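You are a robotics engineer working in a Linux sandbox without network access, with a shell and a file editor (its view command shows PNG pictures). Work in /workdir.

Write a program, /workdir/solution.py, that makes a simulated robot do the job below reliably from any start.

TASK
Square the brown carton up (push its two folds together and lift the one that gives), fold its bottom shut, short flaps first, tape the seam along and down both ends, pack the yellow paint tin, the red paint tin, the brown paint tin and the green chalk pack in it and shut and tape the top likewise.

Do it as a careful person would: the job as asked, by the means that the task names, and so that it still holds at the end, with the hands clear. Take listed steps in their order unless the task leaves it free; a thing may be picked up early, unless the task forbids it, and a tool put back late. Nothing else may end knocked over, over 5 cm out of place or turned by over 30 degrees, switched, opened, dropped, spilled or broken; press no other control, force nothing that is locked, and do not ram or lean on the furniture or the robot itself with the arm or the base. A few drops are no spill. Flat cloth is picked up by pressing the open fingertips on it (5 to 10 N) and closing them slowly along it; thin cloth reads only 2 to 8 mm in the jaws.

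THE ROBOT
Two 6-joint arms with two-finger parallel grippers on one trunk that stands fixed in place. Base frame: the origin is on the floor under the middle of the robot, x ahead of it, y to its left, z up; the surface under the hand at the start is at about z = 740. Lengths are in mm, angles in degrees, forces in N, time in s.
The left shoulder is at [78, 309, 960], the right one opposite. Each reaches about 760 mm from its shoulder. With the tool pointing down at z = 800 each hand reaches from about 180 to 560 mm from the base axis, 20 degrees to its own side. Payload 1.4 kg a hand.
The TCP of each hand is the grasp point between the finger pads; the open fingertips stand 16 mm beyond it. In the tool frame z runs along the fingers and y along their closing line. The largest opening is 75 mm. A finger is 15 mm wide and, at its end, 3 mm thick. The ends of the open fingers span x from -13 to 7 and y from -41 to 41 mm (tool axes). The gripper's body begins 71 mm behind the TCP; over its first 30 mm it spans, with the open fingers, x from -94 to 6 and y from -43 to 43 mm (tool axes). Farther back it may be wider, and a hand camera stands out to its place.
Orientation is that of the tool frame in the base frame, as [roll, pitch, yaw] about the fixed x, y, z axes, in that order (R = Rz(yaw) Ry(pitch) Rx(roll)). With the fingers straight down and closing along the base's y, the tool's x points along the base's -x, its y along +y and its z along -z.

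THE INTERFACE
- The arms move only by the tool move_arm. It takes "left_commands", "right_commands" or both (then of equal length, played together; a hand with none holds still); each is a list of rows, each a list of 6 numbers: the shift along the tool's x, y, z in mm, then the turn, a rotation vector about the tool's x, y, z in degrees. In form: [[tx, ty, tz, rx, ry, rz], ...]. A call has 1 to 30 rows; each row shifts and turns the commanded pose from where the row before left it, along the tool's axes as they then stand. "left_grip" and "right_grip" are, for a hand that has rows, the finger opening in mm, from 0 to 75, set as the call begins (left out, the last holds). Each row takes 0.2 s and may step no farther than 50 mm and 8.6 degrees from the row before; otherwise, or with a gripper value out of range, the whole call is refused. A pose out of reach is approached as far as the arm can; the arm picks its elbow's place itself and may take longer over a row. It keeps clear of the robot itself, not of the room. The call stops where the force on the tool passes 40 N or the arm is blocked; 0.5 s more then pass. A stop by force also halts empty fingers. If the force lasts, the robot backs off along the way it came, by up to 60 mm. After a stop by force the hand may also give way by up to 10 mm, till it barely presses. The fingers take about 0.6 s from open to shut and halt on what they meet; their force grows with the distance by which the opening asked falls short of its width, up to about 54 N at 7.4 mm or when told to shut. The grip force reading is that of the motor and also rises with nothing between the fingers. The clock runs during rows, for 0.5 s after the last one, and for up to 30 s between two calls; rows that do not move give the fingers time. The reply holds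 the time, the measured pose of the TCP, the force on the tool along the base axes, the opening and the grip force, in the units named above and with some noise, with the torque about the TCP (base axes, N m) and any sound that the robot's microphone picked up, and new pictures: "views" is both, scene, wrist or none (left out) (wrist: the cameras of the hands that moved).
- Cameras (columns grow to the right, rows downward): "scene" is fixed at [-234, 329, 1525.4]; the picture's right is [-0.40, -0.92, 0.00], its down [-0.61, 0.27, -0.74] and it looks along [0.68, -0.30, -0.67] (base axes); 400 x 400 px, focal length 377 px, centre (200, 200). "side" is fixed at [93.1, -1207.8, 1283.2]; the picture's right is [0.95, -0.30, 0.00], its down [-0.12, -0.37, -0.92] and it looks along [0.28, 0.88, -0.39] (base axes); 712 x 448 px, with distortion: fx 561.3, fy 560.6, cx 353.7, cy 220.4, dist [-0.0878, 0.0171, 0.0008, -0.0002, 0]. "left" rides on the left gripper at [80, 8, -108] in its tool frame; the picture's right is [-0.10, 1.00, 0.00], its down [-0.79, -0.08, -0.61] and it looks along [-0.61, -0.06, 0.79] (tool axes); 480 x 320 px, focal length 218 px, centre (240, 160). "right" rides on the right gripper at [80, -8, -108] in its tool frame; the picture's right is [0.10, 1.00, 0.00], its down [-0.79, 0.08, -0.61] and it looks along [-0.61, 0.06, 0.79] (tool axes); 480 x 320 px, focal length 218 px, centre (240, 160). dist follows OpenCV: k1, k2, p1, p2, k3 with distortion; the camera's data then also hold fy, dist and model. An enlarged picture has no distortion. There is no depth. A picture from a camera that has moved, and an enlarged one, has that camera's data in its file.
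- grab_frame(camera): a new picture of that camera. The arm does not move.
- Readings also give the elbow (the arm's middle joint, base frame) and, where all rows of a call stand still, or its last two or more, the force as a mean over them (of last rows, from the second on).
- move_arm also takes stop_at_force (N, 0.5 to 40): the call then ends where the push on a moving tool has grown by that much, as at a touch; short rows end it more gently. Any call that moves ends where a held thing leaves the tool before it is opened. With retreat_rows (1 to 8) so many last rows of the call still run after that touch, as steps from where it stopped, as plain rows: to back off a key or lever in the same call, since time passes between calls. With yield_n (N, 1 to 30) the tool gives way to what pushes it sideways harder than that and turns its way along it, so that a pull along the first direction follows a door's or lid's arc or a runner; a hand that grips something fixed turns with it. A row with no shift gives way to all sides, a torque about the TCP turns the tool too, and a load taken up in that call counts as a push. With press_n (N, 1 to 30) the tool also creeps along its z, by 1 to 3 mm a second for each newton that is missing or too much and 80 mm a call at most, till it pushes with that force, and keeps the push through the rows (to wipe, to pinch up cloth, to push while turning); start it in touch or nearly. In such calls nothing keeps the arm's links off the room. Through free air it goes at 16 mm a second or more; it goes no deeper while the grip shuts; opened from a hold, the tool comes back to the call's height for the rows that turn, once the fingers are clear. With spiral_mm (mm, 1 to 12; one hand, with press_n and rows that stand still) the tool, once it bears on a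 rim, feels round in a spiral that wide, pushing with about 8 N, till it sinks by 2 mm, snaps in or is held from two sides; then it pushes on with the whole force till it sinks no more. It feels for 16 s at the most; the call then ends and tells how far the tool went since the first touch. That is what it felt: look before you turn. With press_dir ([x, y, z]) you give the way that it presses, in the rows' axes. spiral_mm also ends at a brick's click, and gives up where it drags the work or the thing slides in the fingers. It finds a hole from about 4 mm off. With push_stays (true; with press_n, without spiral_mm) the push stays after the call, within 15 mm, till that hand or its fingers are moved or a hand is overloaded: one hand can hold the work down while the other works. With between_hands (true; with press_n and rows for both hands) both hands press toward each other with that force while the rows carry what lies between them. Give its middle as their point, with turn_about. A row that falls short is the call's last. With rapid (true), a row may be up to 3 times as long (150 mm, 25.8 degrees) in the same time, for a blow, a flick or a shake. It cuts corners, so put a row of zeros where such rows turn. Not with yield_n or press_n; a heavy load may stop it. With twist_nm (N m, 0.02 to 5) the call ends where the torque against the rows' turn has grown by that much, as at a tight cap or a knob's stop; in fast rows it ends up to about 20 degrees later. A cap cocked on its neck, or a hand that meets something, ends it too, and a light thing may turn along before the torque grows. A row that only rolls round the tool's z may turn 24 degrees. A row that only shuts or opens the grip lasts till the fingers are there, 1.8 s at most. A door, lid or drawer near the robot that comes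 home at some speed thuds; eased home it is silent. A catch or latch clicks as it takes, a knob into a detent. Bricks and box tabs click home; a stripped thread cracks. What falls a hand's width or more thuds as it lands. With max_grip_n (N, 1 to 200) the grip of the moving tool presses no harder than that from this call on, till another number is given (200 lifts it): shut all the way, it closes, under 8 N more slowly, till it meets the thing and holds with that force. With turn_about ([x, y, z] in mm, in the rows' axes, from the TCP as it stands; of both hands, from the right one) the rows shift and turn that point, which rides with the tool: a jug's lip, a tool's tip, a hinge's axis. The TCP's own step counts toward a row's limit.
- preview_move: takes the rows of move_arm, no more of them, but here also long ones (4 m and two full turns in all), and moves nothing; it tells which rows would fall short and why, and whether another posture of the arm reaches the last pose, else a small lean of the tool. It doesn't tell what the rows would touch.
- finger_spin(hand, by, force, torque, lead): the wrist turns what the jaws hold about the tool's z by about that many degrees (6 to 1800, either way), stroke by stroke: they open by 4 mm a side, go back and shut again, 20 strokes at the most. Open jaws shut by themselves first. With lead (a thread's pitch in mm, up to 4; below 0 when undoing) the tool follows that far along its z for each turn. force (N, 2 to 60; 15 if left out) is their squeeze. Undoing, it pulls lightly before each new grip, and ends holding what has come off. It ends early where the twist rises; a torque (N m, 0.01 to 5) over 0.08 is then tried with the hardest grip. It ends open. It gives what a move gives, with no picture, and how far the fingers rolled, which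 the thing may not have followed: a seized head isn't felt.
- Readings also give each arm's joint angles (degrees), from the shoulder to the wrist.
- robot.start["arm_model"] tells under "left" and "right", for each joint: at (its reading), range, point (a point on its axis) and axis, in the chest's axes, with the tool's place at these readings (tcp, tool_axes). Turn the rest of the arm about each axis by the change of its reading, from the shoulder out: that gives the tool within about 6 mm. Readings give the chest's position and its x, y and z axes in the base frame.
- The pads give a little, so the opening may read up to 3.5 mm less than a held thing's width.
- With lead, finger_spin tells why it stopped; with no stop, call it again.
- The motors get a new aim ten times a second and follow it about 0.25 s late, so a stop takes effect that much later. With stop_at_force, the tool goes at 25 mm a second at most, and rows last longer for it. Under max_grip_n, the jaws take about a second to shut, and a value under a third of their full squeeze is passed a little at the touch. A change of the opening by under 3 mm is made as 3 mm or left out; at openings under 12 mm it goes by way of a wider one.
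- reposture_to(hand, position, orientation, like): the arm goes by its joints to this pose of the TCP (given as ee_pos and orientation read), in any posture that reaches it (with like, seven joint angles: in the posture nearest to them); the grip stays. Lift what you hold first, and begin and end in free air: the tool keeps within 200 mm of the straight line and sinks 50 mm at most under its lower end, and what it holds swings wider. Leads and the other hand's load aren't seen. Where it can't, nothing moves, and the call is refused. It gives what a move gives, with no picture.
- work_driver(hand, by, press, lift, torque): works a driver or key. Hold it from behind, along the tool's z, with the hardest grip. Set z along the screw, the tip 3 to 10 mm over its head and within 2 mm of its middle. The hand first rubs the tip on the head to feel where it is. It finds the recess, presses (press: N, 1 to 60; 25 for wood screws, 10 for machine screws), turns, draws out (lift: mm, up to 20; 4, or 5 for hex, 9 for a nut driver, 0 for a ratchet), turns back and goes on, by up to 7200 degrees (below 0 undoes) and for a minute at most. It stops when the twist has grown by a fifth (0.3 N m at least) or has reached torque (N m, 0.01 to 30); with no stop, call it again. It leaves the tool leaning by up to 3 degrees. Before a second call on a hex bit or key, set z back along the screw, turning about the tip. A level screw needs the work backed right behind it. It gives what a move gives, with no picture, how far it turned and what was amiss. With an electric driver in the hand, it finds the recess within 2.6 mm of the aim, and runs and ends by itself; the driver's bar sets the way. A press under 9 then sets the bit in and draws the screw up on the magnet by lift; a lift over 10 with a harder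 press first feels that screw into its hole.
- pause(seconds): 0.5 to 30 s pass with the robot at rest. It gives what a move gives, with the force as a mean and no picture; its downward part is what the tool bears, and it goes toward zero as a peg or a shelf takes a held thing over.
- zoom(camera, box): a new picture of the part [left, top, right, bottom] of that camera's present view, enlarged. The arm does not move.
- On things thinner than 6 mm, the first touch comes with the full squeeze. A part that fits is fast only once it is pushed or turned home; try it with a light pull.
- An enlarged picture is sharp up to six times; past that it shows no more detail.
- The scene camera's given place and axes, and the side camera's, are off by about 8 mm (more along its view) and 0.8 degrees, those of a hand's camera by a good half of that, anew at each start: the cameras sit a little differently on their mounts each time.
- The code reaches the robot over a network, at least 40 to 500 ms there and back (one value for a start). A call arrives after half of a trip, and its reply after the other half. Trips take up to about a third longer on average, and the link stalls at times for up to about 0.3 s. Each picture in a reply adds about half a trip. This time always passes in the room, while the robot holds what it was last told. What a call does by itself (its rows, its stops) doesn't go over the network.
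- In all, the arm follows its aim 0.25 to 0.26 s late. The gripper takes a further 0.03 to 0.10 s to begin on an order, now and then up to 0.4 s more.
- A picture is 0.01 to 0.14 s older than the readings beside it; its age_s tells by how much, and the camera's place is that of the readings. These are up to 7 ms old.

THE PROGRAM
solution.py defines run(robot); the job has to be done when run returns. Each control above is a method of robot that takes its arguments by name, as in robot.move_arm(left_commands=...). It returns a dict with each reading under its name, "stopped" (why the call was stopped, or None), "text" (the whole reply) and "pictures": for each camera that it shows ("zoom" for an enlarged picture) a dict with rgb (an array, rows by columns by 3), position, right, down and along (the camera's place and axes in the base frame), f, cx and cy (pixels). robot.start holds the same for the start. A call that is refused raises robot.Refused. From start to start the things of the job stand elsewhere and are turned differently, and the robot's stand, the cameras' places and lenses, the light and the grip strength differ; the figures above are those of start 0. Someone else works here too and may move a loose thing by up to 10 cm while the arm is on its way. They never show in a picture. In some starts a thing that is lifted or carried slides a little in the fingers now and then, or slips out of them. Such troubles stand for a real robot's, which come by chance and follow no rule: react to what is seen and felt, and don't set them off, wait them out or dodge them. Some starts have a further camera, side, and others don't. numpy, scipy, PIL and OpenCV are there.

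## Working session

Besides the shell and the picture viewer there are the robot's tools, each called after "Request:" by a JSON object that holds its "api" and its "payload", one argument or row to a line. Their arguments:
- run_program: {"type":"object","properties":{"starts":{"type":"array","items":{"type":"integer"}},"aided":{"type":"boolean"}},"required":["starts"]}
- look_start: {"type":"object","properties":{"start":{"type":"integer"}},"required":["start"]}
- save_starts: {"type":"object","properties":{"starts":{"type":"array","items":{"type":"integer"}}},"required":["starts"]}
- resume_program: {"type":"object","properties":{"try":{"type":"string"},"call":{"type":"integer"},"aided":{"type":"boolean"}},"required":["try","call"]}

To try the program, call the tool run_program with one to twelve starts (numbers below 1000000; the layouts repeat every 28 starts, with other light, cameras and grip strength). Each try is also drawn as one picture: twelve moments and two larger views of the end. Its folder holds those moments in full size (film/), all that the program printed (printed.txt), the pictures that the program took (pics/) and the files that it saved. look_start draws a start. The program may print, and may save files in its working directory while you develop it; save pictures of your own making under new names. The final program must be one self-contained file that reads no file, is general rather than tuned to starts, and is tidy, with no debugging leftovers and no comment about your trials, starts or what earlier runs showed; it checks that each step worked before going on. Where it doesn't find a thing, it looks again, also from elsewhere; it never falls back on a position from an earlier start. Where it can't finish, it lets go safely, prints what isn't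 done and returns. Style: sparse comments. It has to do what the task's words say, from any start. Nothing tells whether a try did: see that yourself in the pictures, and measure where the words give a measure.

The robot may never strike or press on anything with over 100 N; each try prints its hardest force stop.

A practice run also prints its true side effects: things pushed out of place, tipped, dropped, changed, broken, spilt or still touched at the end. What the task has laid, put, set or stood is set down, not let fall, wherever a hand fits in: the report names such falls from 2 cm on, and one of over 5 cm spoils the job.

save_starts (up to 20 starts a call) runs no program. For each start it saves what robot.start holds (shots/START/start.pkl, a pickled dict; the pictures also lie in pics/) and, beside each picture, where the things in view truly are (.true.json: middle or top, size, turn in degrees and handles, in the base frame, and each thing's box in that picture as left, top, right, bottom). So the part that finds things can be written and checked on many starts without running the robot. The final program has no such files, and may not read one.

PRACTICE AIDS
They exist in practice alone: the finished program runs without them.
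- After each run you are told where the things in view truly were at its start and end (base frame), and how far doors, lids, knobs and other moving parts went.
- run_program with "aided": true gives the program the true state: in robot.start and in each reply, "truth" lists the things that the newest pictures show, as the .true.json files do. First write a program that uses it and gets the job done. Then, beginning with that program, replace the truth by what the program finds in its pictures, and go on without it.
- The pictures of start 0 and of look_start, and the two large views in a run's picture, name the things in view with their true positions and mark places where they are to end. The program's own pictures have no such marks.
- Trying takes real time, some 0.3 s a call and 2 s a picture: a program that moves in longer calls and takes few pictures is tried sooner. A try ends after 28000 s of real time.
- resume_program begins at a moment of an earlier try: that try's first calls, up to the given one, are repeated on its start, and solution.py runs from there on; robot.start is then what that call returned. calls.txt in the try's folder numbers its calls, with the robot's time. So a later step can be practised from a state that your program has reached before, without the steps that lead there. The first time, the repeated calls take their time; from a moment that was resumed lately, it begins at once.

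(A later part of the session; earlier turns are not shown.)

View /workdir/scratch/a.png

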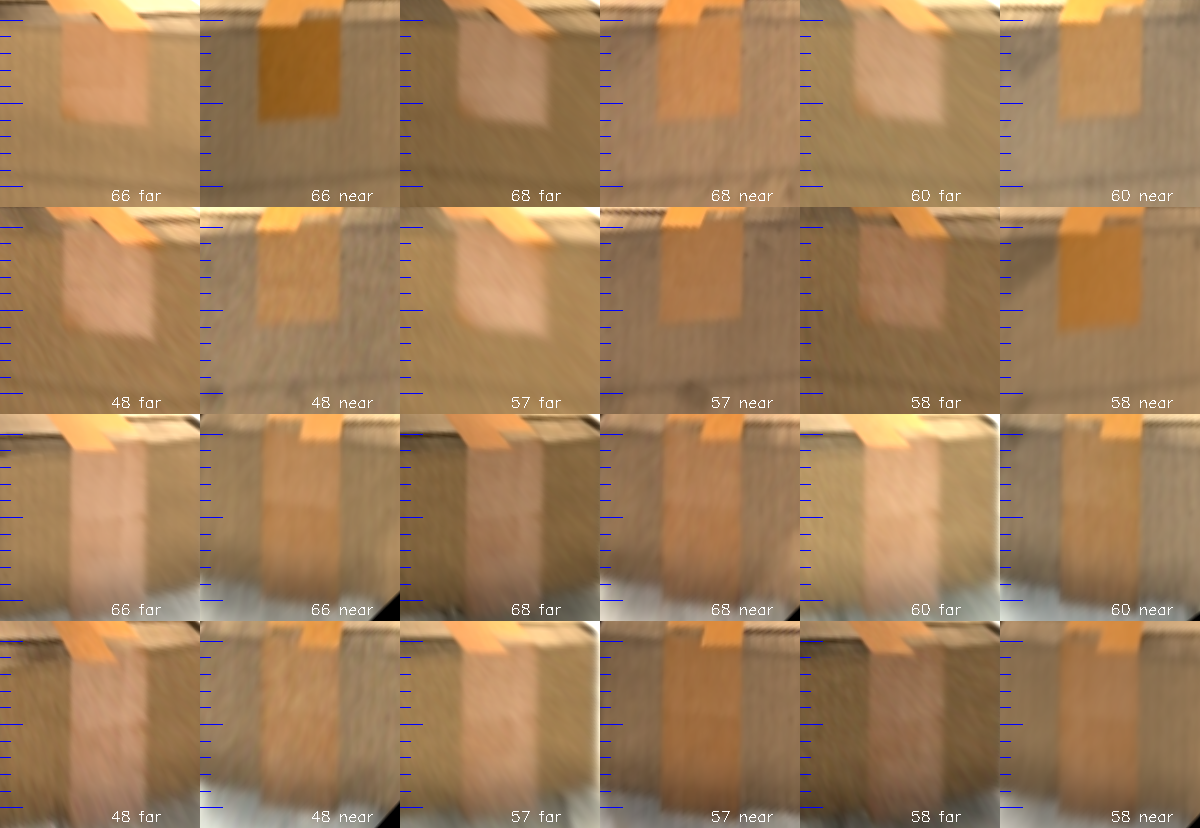

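```bash
cd /workdir; wc -l src/*.py; cat src/00_head.py src/10_base.py
```

```text
    5 src/00_head.py
  463 src/10_base.py
  384 src/20_sight.py
  158 src/30_poses.py
  514 src/40_job.py
  414 src/50_steps.py
   17 src/60_run.py
 1955 total
"""Squares a flat carton up, shuts and tapes its bottom, packs it, and shuts and tapes its top.

All is found in the pictures of the two hand cameras, after the arms have been calibrated on the flat carton.
Lengths are in mm, angles in degrees, forces in N.
"""
from contextlib import suppress
from dataclasses import dataclass, replace
from functools import lru_cache, partial
from itertools import product

import cv2
import numpy as np
from scipy.spatial.transform import Rotation

TABLE = 740.0
SIDE = {'left': 1, 'right': -1}
OTHER = {'left': 'right', 'right': 'left'}
LIMITS = np.array([[-148, 173], [-88, 118], [37, 175], [-88, 88], [2, 178], [-118, 118]], float)
STIFFNESS = np.array([80, 80, 80, 10.5, 10.5, 10])
DOWN = np.diag([-1.0, 1.0, -1.0])
TIP = np.array([0.0, 0.0, 16.0])
PAD = np.array([-3.0, 0.0, 16.0])
EDGE = np.array([0.0, 3.0, 16.0])
UP = np.array([0.0, 0.0, 1.0])
STEP_PRICE = 0.6


class Trouble(Exception):
    pass


def V(*a):
    return np.array(a, float)


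def unit(v):
    return v / np.linalg.norm(v, axis=-1, keepdims=True)


def sin(a):
    return np.sin(np.radians(a))


def cos(a):
    return np.cos(np.radians(a))


def atan(y, x):
    return np.degrees(np.arctan2(y, x))


def wrap(a, period=360):
    return (a + period / 2) % period - period / 2


def Rx(a):
    return np.array([[1, 0, 0], [0, cos(a), -sin(a)], [0, sin(a), cos(a)]])


def Ry(a):
    return np.array([[cos(a), 0, sin(a)], [0, 1, 0], [-sin(a), 0, cos(a)]])


def Rz(a):
    return np.array([[cos(a), -sin(a), 0], [sin(a), cos(a), 0], [0, 0, 1]])


def turn(vector):
    return cv2.Rodrigues(np.radians(np.array(vector, float)))[0]


def rotvec(R):
    return Rotation.from_matrix(R).as_rotvec(degrees=True)


class Pose:
    """A frame, with the force (N) and moment (N m) that a hand is to exert there."""

    def __init__(self, p, R=np.eye(3), wrench=np.zeros(6)):
        self.p, self.R, self.wrench = np.array(p, float), R, wrench

    def __matmul__(self, other):
        return Pose(self.p + self.R @ other.p, self.R @ other.R)

    def __call__(self, *point):
        return np.asarray(point[0] if len(point) == 1 else point, float) @ self.R.T + self.p

    def inverse(self):
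        return Pose(-self.R.T @ self.p, self.R.T)

    def moved(self, *by):
        return Pose(self.p + (by[0] if len(by) == 1 else V(*by)), self.R, self.wrench)

    def pushing(self, force, at=TIP):
        force = np.asarray(force, float)
        return Pose(self.p, self.R, self.wrench + np.r_[force, np.cross(self.R @ at / 1000, force)])

    def twisting(self, moment):
        return Pose(self.p, self.R, self.wrench + np.r_[0, 0, 0, moment])

    def toward(self, other, t):
        return Pose(self.p + t * (other.p - self.p), turn(t * rotvec(other.R @ self.R.T)) @ self.R,
                    self.wrench + t * (other.wrench - self.wrench))


def rows_between(a, b, step, swing):
    """A change of force counts as a way too, since the soft arm covers it as long as it touches nothing."""
    force = np.linalg.norm((b.wrench - a.wrench)[:3])
    way, angle = np.linalg.norm(b.p - a.p) + 3 * force, np.linalg.norm(rotvec(b.R @ a.R.T))
    return int(np.ceil(max(way / step, angle / swing, force / 3, 1)))


def place(point, R, at=TIP):
    return Pose(point - R @ np.asarray(at, float), R)


def level(x, y, yaw=0, z=TABLE):
    return Pose((x, y, z), Rz(yaw))


def hand(heading, tilt):
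    """Fingers down, then swung forward by tilt toward the heading."""
    return Rz(heading) @ Ry(-tilt) @ DOWN


def best_of(options, margins):
    """The option whose smallest margin is the greatest, and that margin."""
    best, most = None, -np.inf
    for option in options:
        low = np.inf
        for margin in margins(option):
            low = min(low, margin)
            if low <= most:
                break
        else:
            best, most = option, low
    return best, most


def nearest(margins, centre, steps, counts, enough=10):
    """Like best_of, on a grid round the centre, where each step from it has its price."""
    def priced(k):
        price = STEP_PRICE * np.linalg.norm(k)
        yield enough - price
        yield from (margin - price for margin in margins(np.add(centre, np.multiply(k, steps))))

    k, margin = best_of(sorted(product(*(range(-n, n + 1) for n in counts)), key=np.linalg.norm), priced)
    return np.add(centre, np.multiply(k, steps)), margin + STEP_PRICE * np.linalg.norm(k)


# ---------------------------------------------------------------- arms

def chain(side, q):
    s = SIDE[side]
    base = V(60, 300 * s, 960)
    R = Rz(-s * q[0])
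    points, axes = [base, base + 20 * R[:, 0]], [-s * UP] + [R[:, 1]] * 3
    for angle, link in zip(q[1:4], ((0, 0, 264), (-60, 0, 245), (0, 0, 74))):
        R = R @ Ry(angle)
        points.append(points[-1] + R @ link)
    axes.append(-s * R[:, 0])
    R = R @ Rx(-s * (q[4] - 90)) @ Rz(-s * q[5])
    points.append(points[-1])
    axes.append(-s * R[:, 2])
    return Pose(points[-1] + R @ (44, 0, 166.3), R), np.array(points), np.array(axes)


def fk(side, q):
    return chain(side, q)[0]


def ik(side, pose):
    s = SIDE[side]
    wrist = pose(-44, 0, -166.3) - V(60, 300 * s, 960)
    bearing = atan(wrist[1], wrist[0])
    M = Rz(-bearing) @ pose.R
    yaw = -np.degrees(np.arcsin(np.clip(M[1, 2], -1, 1)))
    pitch = wrap(atan(M[0, 2], M[2, 2]) - 120) + 120
    N = Rx(-yaw) @ Ry(-pitch) @ M
    x, y = np.hypot(*wrist[:2]) - 20 - 74 * sin(pitch), wrist[2] - 74 * cos(pitch)
    upper, fore = 264, np.hypot(60, 245)
    c = (x * x + y * y - upper ** 2 - fore ** 2) / (2 * upper * fore)
    bend = np.degrees(np.arccos(np.clip(c, -1, 1)))
    shoulder = atan(x, y) - atan(fore * sin(bend), upper + fore * cos(bend))
    elbow = bend + 13.76 - 200 * max(0, c - 1)
    return V(-s * bearing, shoulder, elbow, pitch - shoulder - elbow, 90 - s * yaw, -s * atan(N[1, 0], N[0, 0]))


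def torques(side, q, wrench):
    tool, points, axes = chain(side, q)
    return (axes * (np.cross((tool.p - points) / 1000, wrench[:3]) + wrench[3:])).sum(1)


def sag(q):
    """How far the links give under the arm's own weight."""
    upper, fore, hand = sin(np.cumsum(q[1:4]) - (0, 14, 0)) * (8.0, 4.6, 1.45)
    return V(0, 0.05 * (upper + fore + hand), 0.05 * (fore + hand), 0.13 * hand, 0, 0)


def slack(q):
    return float(np.minimum(q - LIMITS[:, 0], LIMITS[:, 1] - q).min())


FINGER = np.array([[0, 2, 11, 6], [-2, 3, -2, 8], [-7, 5, -18, 12], [-10, 8, -36, 16], [-45, 4, -46, 14],
                   [-72, 4, -54, 12], [-90, 4, -58, 8], [-4, 17, -57, 12]], float)
PALM = np.array([[x, y, -76, 20] for x in (-14, -44, -74) for y in (-23, 23)] +
                [[-44, 0, z, 32] for z in (-110, -140, -170)] +
                [[x, 0, -120, 8] for x in (0, 20, 40, 60)] + [[87, 0, -114, 20]], float)


def hand_balls(width):
    finger = FINGER + (0, width / 2, 0, 0)
    return np.vstack([finger, finger * (1, -1, 1, 1), PALM])


ARM_RADII = (32, 32, 25, 42, 45, 50, 55, 60, 48, 46, 46)
SHUT, OPEN, NOTHING = hand_balls(0), hand_balls(75), np.zeros((0, 4))
LATTICE = V(*product(np.linspace(-1, 1, 7), np.linspace(-1, 1, 7), (-1, 0, 1)))


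class Block:
    def __init__(self, pose, *half):
        self.pose, self.half = pose, V(*half)

    def gap(self, balls):
        d = np.abs((balls[:, :3] - self.pose.p) @ self.pose.R) - self.half
        return (np.linalg.norm(np.maximum(d, 0), axis=1) + np.minimum(d.max(1), 0) - balls[:, 3]).min()

    @property
    def balls(self):
        return np.c_[self.pose(LATTICE * self.half), np.zeros(len(LATTICE))]


def height(balls):
    return (balls[:, 2] - balls[:, 3]).min() - TABLE


def gap_between(a, b):
    return (np.linalg.norm(a[:, None, :3] - b[None, :, :3], axis=2) - a[:, None, 3] - b[None, :, 3]).min()


def find_way(start, goal, gap, room=25):
    """Joint postures from start to goal that keep clear, by two random trees grown toward each other."""
    ends = [(q, min(gap(q) - 3, room)) for q in (start, goal)]

    def free(a, b):
        n = int(np.abs(b - a).max() / 2.5) + 1
        for k in np.random.default_rng(n).permutation(n):
            q = a + (b - a) * (k + 1) / n
            if gap(q) < min([room] + [g + max(0, np.abs(q - e).max() - 8) for e, g in ends]):
                return False
        return True

    if free(start, goal):
        return [goal]
    rng = np.random.default_rng(0)
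    trees = [[[start]], [[goal]]]
    for i in range(1500):
        own, other = trees[i % 2], trees[1 - i % 2]
        aim = np.clip(start + (goal - start) * rng.random() + rng.normal(0, 15 + i / 20, 6), *(LIMITS + (4, -4)).T)
        near = min(own, key=lambda way: np.linalg.norm(way[-1] - aim))
        q = near[-1] + (aim - near[-1]) * min(1, 35 / np.linalg.norm(aim - near[-1]))
        if not free(near[-1], q):
            continue
        own.append(near + [q])
        link = min(other, key=lambda way: np.linalg.norm(way[-1] - q))
        if free(q, link[-1]):
            rest = (own[-1] + link[::-1])[::1 - 2 * (i % 2)]
            way = [start]
            while len(rest) > 1:
                rest = rest[next(k for k in range(len(rest) - 1, 0, -1) if k == 1 or free(rest[0], rest[k])):]
                way.append(rest[0])
            return way[1:]
    raise Trouble('no clear way for the arm')


class Arm:
    def __init__(self, side, reply):
        self.side = side
        self.offset, self.base = np.zeros(6), np.zeros(3)
        self.friction = V(0.5, 0.55, 0.5, 0.3, 0.3, 0.3)
        self.load, self.held, self.adrift = None, NOTHING, False
        self.read(reply)
        self.reset()
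        picture = reply['pictures'][side]
        axes = Rotation.from_matrix(np.c_[picture['right'], picture['down'], picture['along']]).as_matrix()
        self.mount = self.told = self.reading.inverse() @ Pose(picture['position'], axes)

    def read(self, reply):
        h = self.side
        R = Rotation.from_euler('xyz', reply[h + '_orientation'], degrees=True).as_matrix()
        self.reading = Pose(reply[h + '_ee_pos'], R)
        self.q = ik(h, self.reading)
        self.force = np.array(reply.get(h + '_mean force', reply[h + '_contact_force']), float)
        self.width = reply[h + '_gripper_width']

    def reset(self):
        self.command, self.aim = self.reading, self.pose
        self.q_aim, self.heading, self.bias = self.q, np.zeros(6), np.zeros(6)

    def true(self, q):
        return fk(self.side, q + self.offset + sag(q)).moved(self.base)

    @property
    def pose(self):
        return self.true(self.q)

    def joints(self, pose):
        q = ik(self.side, pose.moved(-self.base)) - self.offset
        return q - sag(q)

    def balls(self, q, shape=None):
        """The hand and the arm as rows of centre and radius."""
        shape = np.vstack([hand_balls(self.width), self.held]) if shape is None else shape
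        tool, p, axes = chain(self.side, q + self.offset)
        out = SIDE[self.side] * axes[4]
        arm = [p[4] + 40 * out, p[4] + 68 * out, (p[3] + p[4]) / 2 + 55 * out]
        arm += [*np.linspace(p[3], p[2], 5), *np.linspace(p[2], p[1], 6)[1:4]]
        return np.c_[np.vstack([tool(shape[:, :3]), arm]) + self.base, np.r_[shape[:, 3], ARM_RADII]]

    def steer(self, pose):
        """The command that makes the soft joints rest at this pose under its wrench, their load and friction."""
        if self.load:
            pose = pose.pushing(self.load[0] * UP, self.load[1])
        q = self.joints(pose)
        self.worst = min(getattr(self, 'worst', (99,)), (slack(q), *q.round()))  #DEV
        if slack(q) < -15:
            raise Trouble('out of reach')
        q = np.clip(q, *LIMITS.T)
        self.heading = np.clip(self.heading + (q - self.q_aim) / 0.3, -1, 1)
        self.bias = self.bias * np.exp(-np.abs(q - self.q_aim).max() / 30)
        self.q_aim = q
        q = q + self.bias + self.heading * self.friction + np.degrees(torques(self.side, q, pose.wrench) / STIFFNESS)
        return fk(self.side, np.clip(q, *LIMITS.T))

    def trim(self):
        error = self.q_aim - self.q
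        wrong = np.abs(error) > 0.06
        self.heading = np.where(wrong & (self.heading * np.sign(error) < 0.6), 0.6 * np.sign(error), self.heading)
        self.bias = np.clip(self.bias + wrong * error, -2.5, 2.5)

    def row(self, command):
        step = self.command.inverse() @ command
        self.command = command
        return np.r_[step.p, rotvec(step.R)]


class Body:
    def __init__(self, robot):
        self.robot, self.reply = robot, robot.start
        self.arms = {h: Arm(h, robot.start) for h in SIDE}
        self.left, self.right = self.arms['left'], self.arms['right']
        self.blocks = {}

    def take(self, reply):
        self.reply = reply
        for arm in self.arms.values():
            arm.read(reply)
        return reply

    def move(self, left=None, right=None, step=30.0, swing=6.0, rest=0, **options):
        """Leads the hands through their poses in step."""
        ways = {h: list(w) if isinstance(w, (list, tuple)) else [w]
                for h, w in (('left', left), ('right', right)) if w is not None}
        for h in SIDE:
            if h + '_grip' in options:
                ways.setdefault(h, [self.arms[h].aim])
        commands = {h: [] for h in ways}
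        for i in range(max(map(len, ways.values()))):
            legs = {h: (self.arms[h].aim, w[min(i, len(w) - 1)]) for h, w in ways.items()}
            n = max(rows_between(a, b, step, swing) for a, b in legs.values())
            for h, (a, b) in legs.items():
                commands[h] += [self.arms[h].steer(a.toward(b, k / n)) for k in range(1, n + 1)]
                self.arms[h].aim = b
        self.send(commands, rest, **options)

    def gap(self, side, width=0, ignore=()):
        """How far a posture keeps from the table, the things and the robot itself."""
        arm, other = self.arms[side], self.arms[OTHER[side]]
        shape, others = np.vstack([hand_balls(max(arm.width, width)), arm.held]), other.balls(other.q)
        blocks = [block for name, block in self.blocks.items() if name not in ignore]

        def gap(q):
            own = arm.balls(q, shape)
            upper_arm = np.linspace((60, 300 * SIDE[side], 930, 42), (*own[-4, :3], 42), 7)
            return min([height(own), gap_between(own, others) - 22, gap_between(own[:len(shape)], upper_arm)] +
                       [block.gap(own) for block in blocks])
        return gap

    def room(self, *ignore, **hands):
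        """The least of the joints' slack (degrees) and half the gaps (mm) that these poses and hand shapes leave."""
        found, shapes = [], []
        for side, (pose, shape) in hands.items():
            q = self.arms[side].joints(pose)
            if slack(q) < -6:
                return slack(q)
            shapes.append(self.arms[side].balls(q, shape))
            found += [slack(q)] + [block.gap(shapes[-1]) / 2 for name, block in self.blocks.items()
                                   if name != 'carton' and name not in ignore]
        return min(found + [(gap_between(*shapes) - 5) / 1.5] if len(shapes) == 2 else found)

    def travel(self, side, pose, grip=None, ignore=(), **options):
        arm = self.arms[side]
        if slack(arm.joints(pose)) < -10:
            raise Trouble('out of reach')
        goal = np.clip(arm.joints(pose), *LIMITS.T)
        if grip is not None:
            options[side + '_grip'] = grip
        for _ in range(2):
            way = [arm.q_aim] + find_way(arm.q_aim, goal, self.gap(side, grip or 0, ignore))
            poses = []
            for a, b in zip(way, way[1:]):
                n = int(max(np.abs(b - a).max() / 7, np.linalg.norm(arm.true(b).p - arm.true(a).p) / 40)) + 1
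                poses += [arm.true(a + (b - a) * k / n) for k in range(1, n + 1)]
            self.move(**{side: poses}, step=48, swing=8.3, **options)
            off = arm.true(goal).inverse() @ arm.pose
            if np.linalg.norm(off.p) < 25 and np.linalg.norm(rotvec(off.R)) < 5:
                return
            print('TRAVEL AGAIN', side, arm.q - goal)  #DEV
            arm.reset()
            arm.adrift = True
        raise Trouble('the arm does not get where it is sent')

    def anchor(self, side):
        """Sets the commanded pose anew, as a row that falls short shifts it by an unknown amount."""
        arm = self.arms[side]
        angles = Rotation.from_matrix(arm.command.R).as_euler('xyz', degrees=True)
        with suppress(self.robot.Refused):
            self.take(self.robot.reposture_to(hand=side, position=arm.command.p.tolist(), orientation=angles.tolist(),
                                              like=self.reply[side + '_joint angles']))
            arm.adrift = False
        print('ANCHOR', side, arm.adrift, arm.reading.p - arm.command.p, rotvec(arm.reading.R @ arm.command.R.T))  #DEV

    def settle(self, *hands, within=0.7):
        """Takes out what the joints fall short of their aim in free air."""
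        for _ in range(5):
            arms = [a for a in map(self.arms.get, hands) if np.linalg.norm(a.pose.p - a.aim.p) > within]
            if not arms:
                break
            for arm in arms:
                arm.trim()
            self.move(**{arm.side: arm.aim for arm in arms})

    def grip(self, side, width):
        self.move(**{side: [self.arms[side].aim] * 4, side + '_grip': width})
        return self.arms[side].width

    def send(self, commands, rest=0, **options):
        rows = {h: [] for h in commands}
        for poses in zip(*commands.values()):
            starts = [self.arms[h].command for h in commands]
            n = max(rows_between(a, b, 49, 8.4) for a, b in zip(starts, poses))
            for h, a, b in zip(commands, starts, poses):
                rows[h] += [self.arms[h].row(a.toward(b, k / n)).tolist() for k in range(1, n + 1)]
        for h in rows:
            rows[h] += [[0.0] * 6] * rest
        count = len(next(iter(rows.values())))
        for i in range(0, count, 30):
            reply = self.take(self.robot.move_arm(**{h + '_commands': r[i:i + 30] for h, r in rows.items()}, **options))
            short = [text for key, text in reply.items() if 'out of reach' in key]
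            if short: print('SHORT', self.robot.n, [key for key in reply if 'out of reach' in key], short)  #DEV
            for h in rows:
                self.arms[h].adrift |= bool(short)
            if reply['stopped'] or any('other arm' in text for text in short):
                print('STOP', reply['stopped'])  #DEV
                for h in rows:
                    self.arms[h].reset()
                raise Trouble(f'the arm was stopped ({reply["stopped"] or "by the other arm"})')
```

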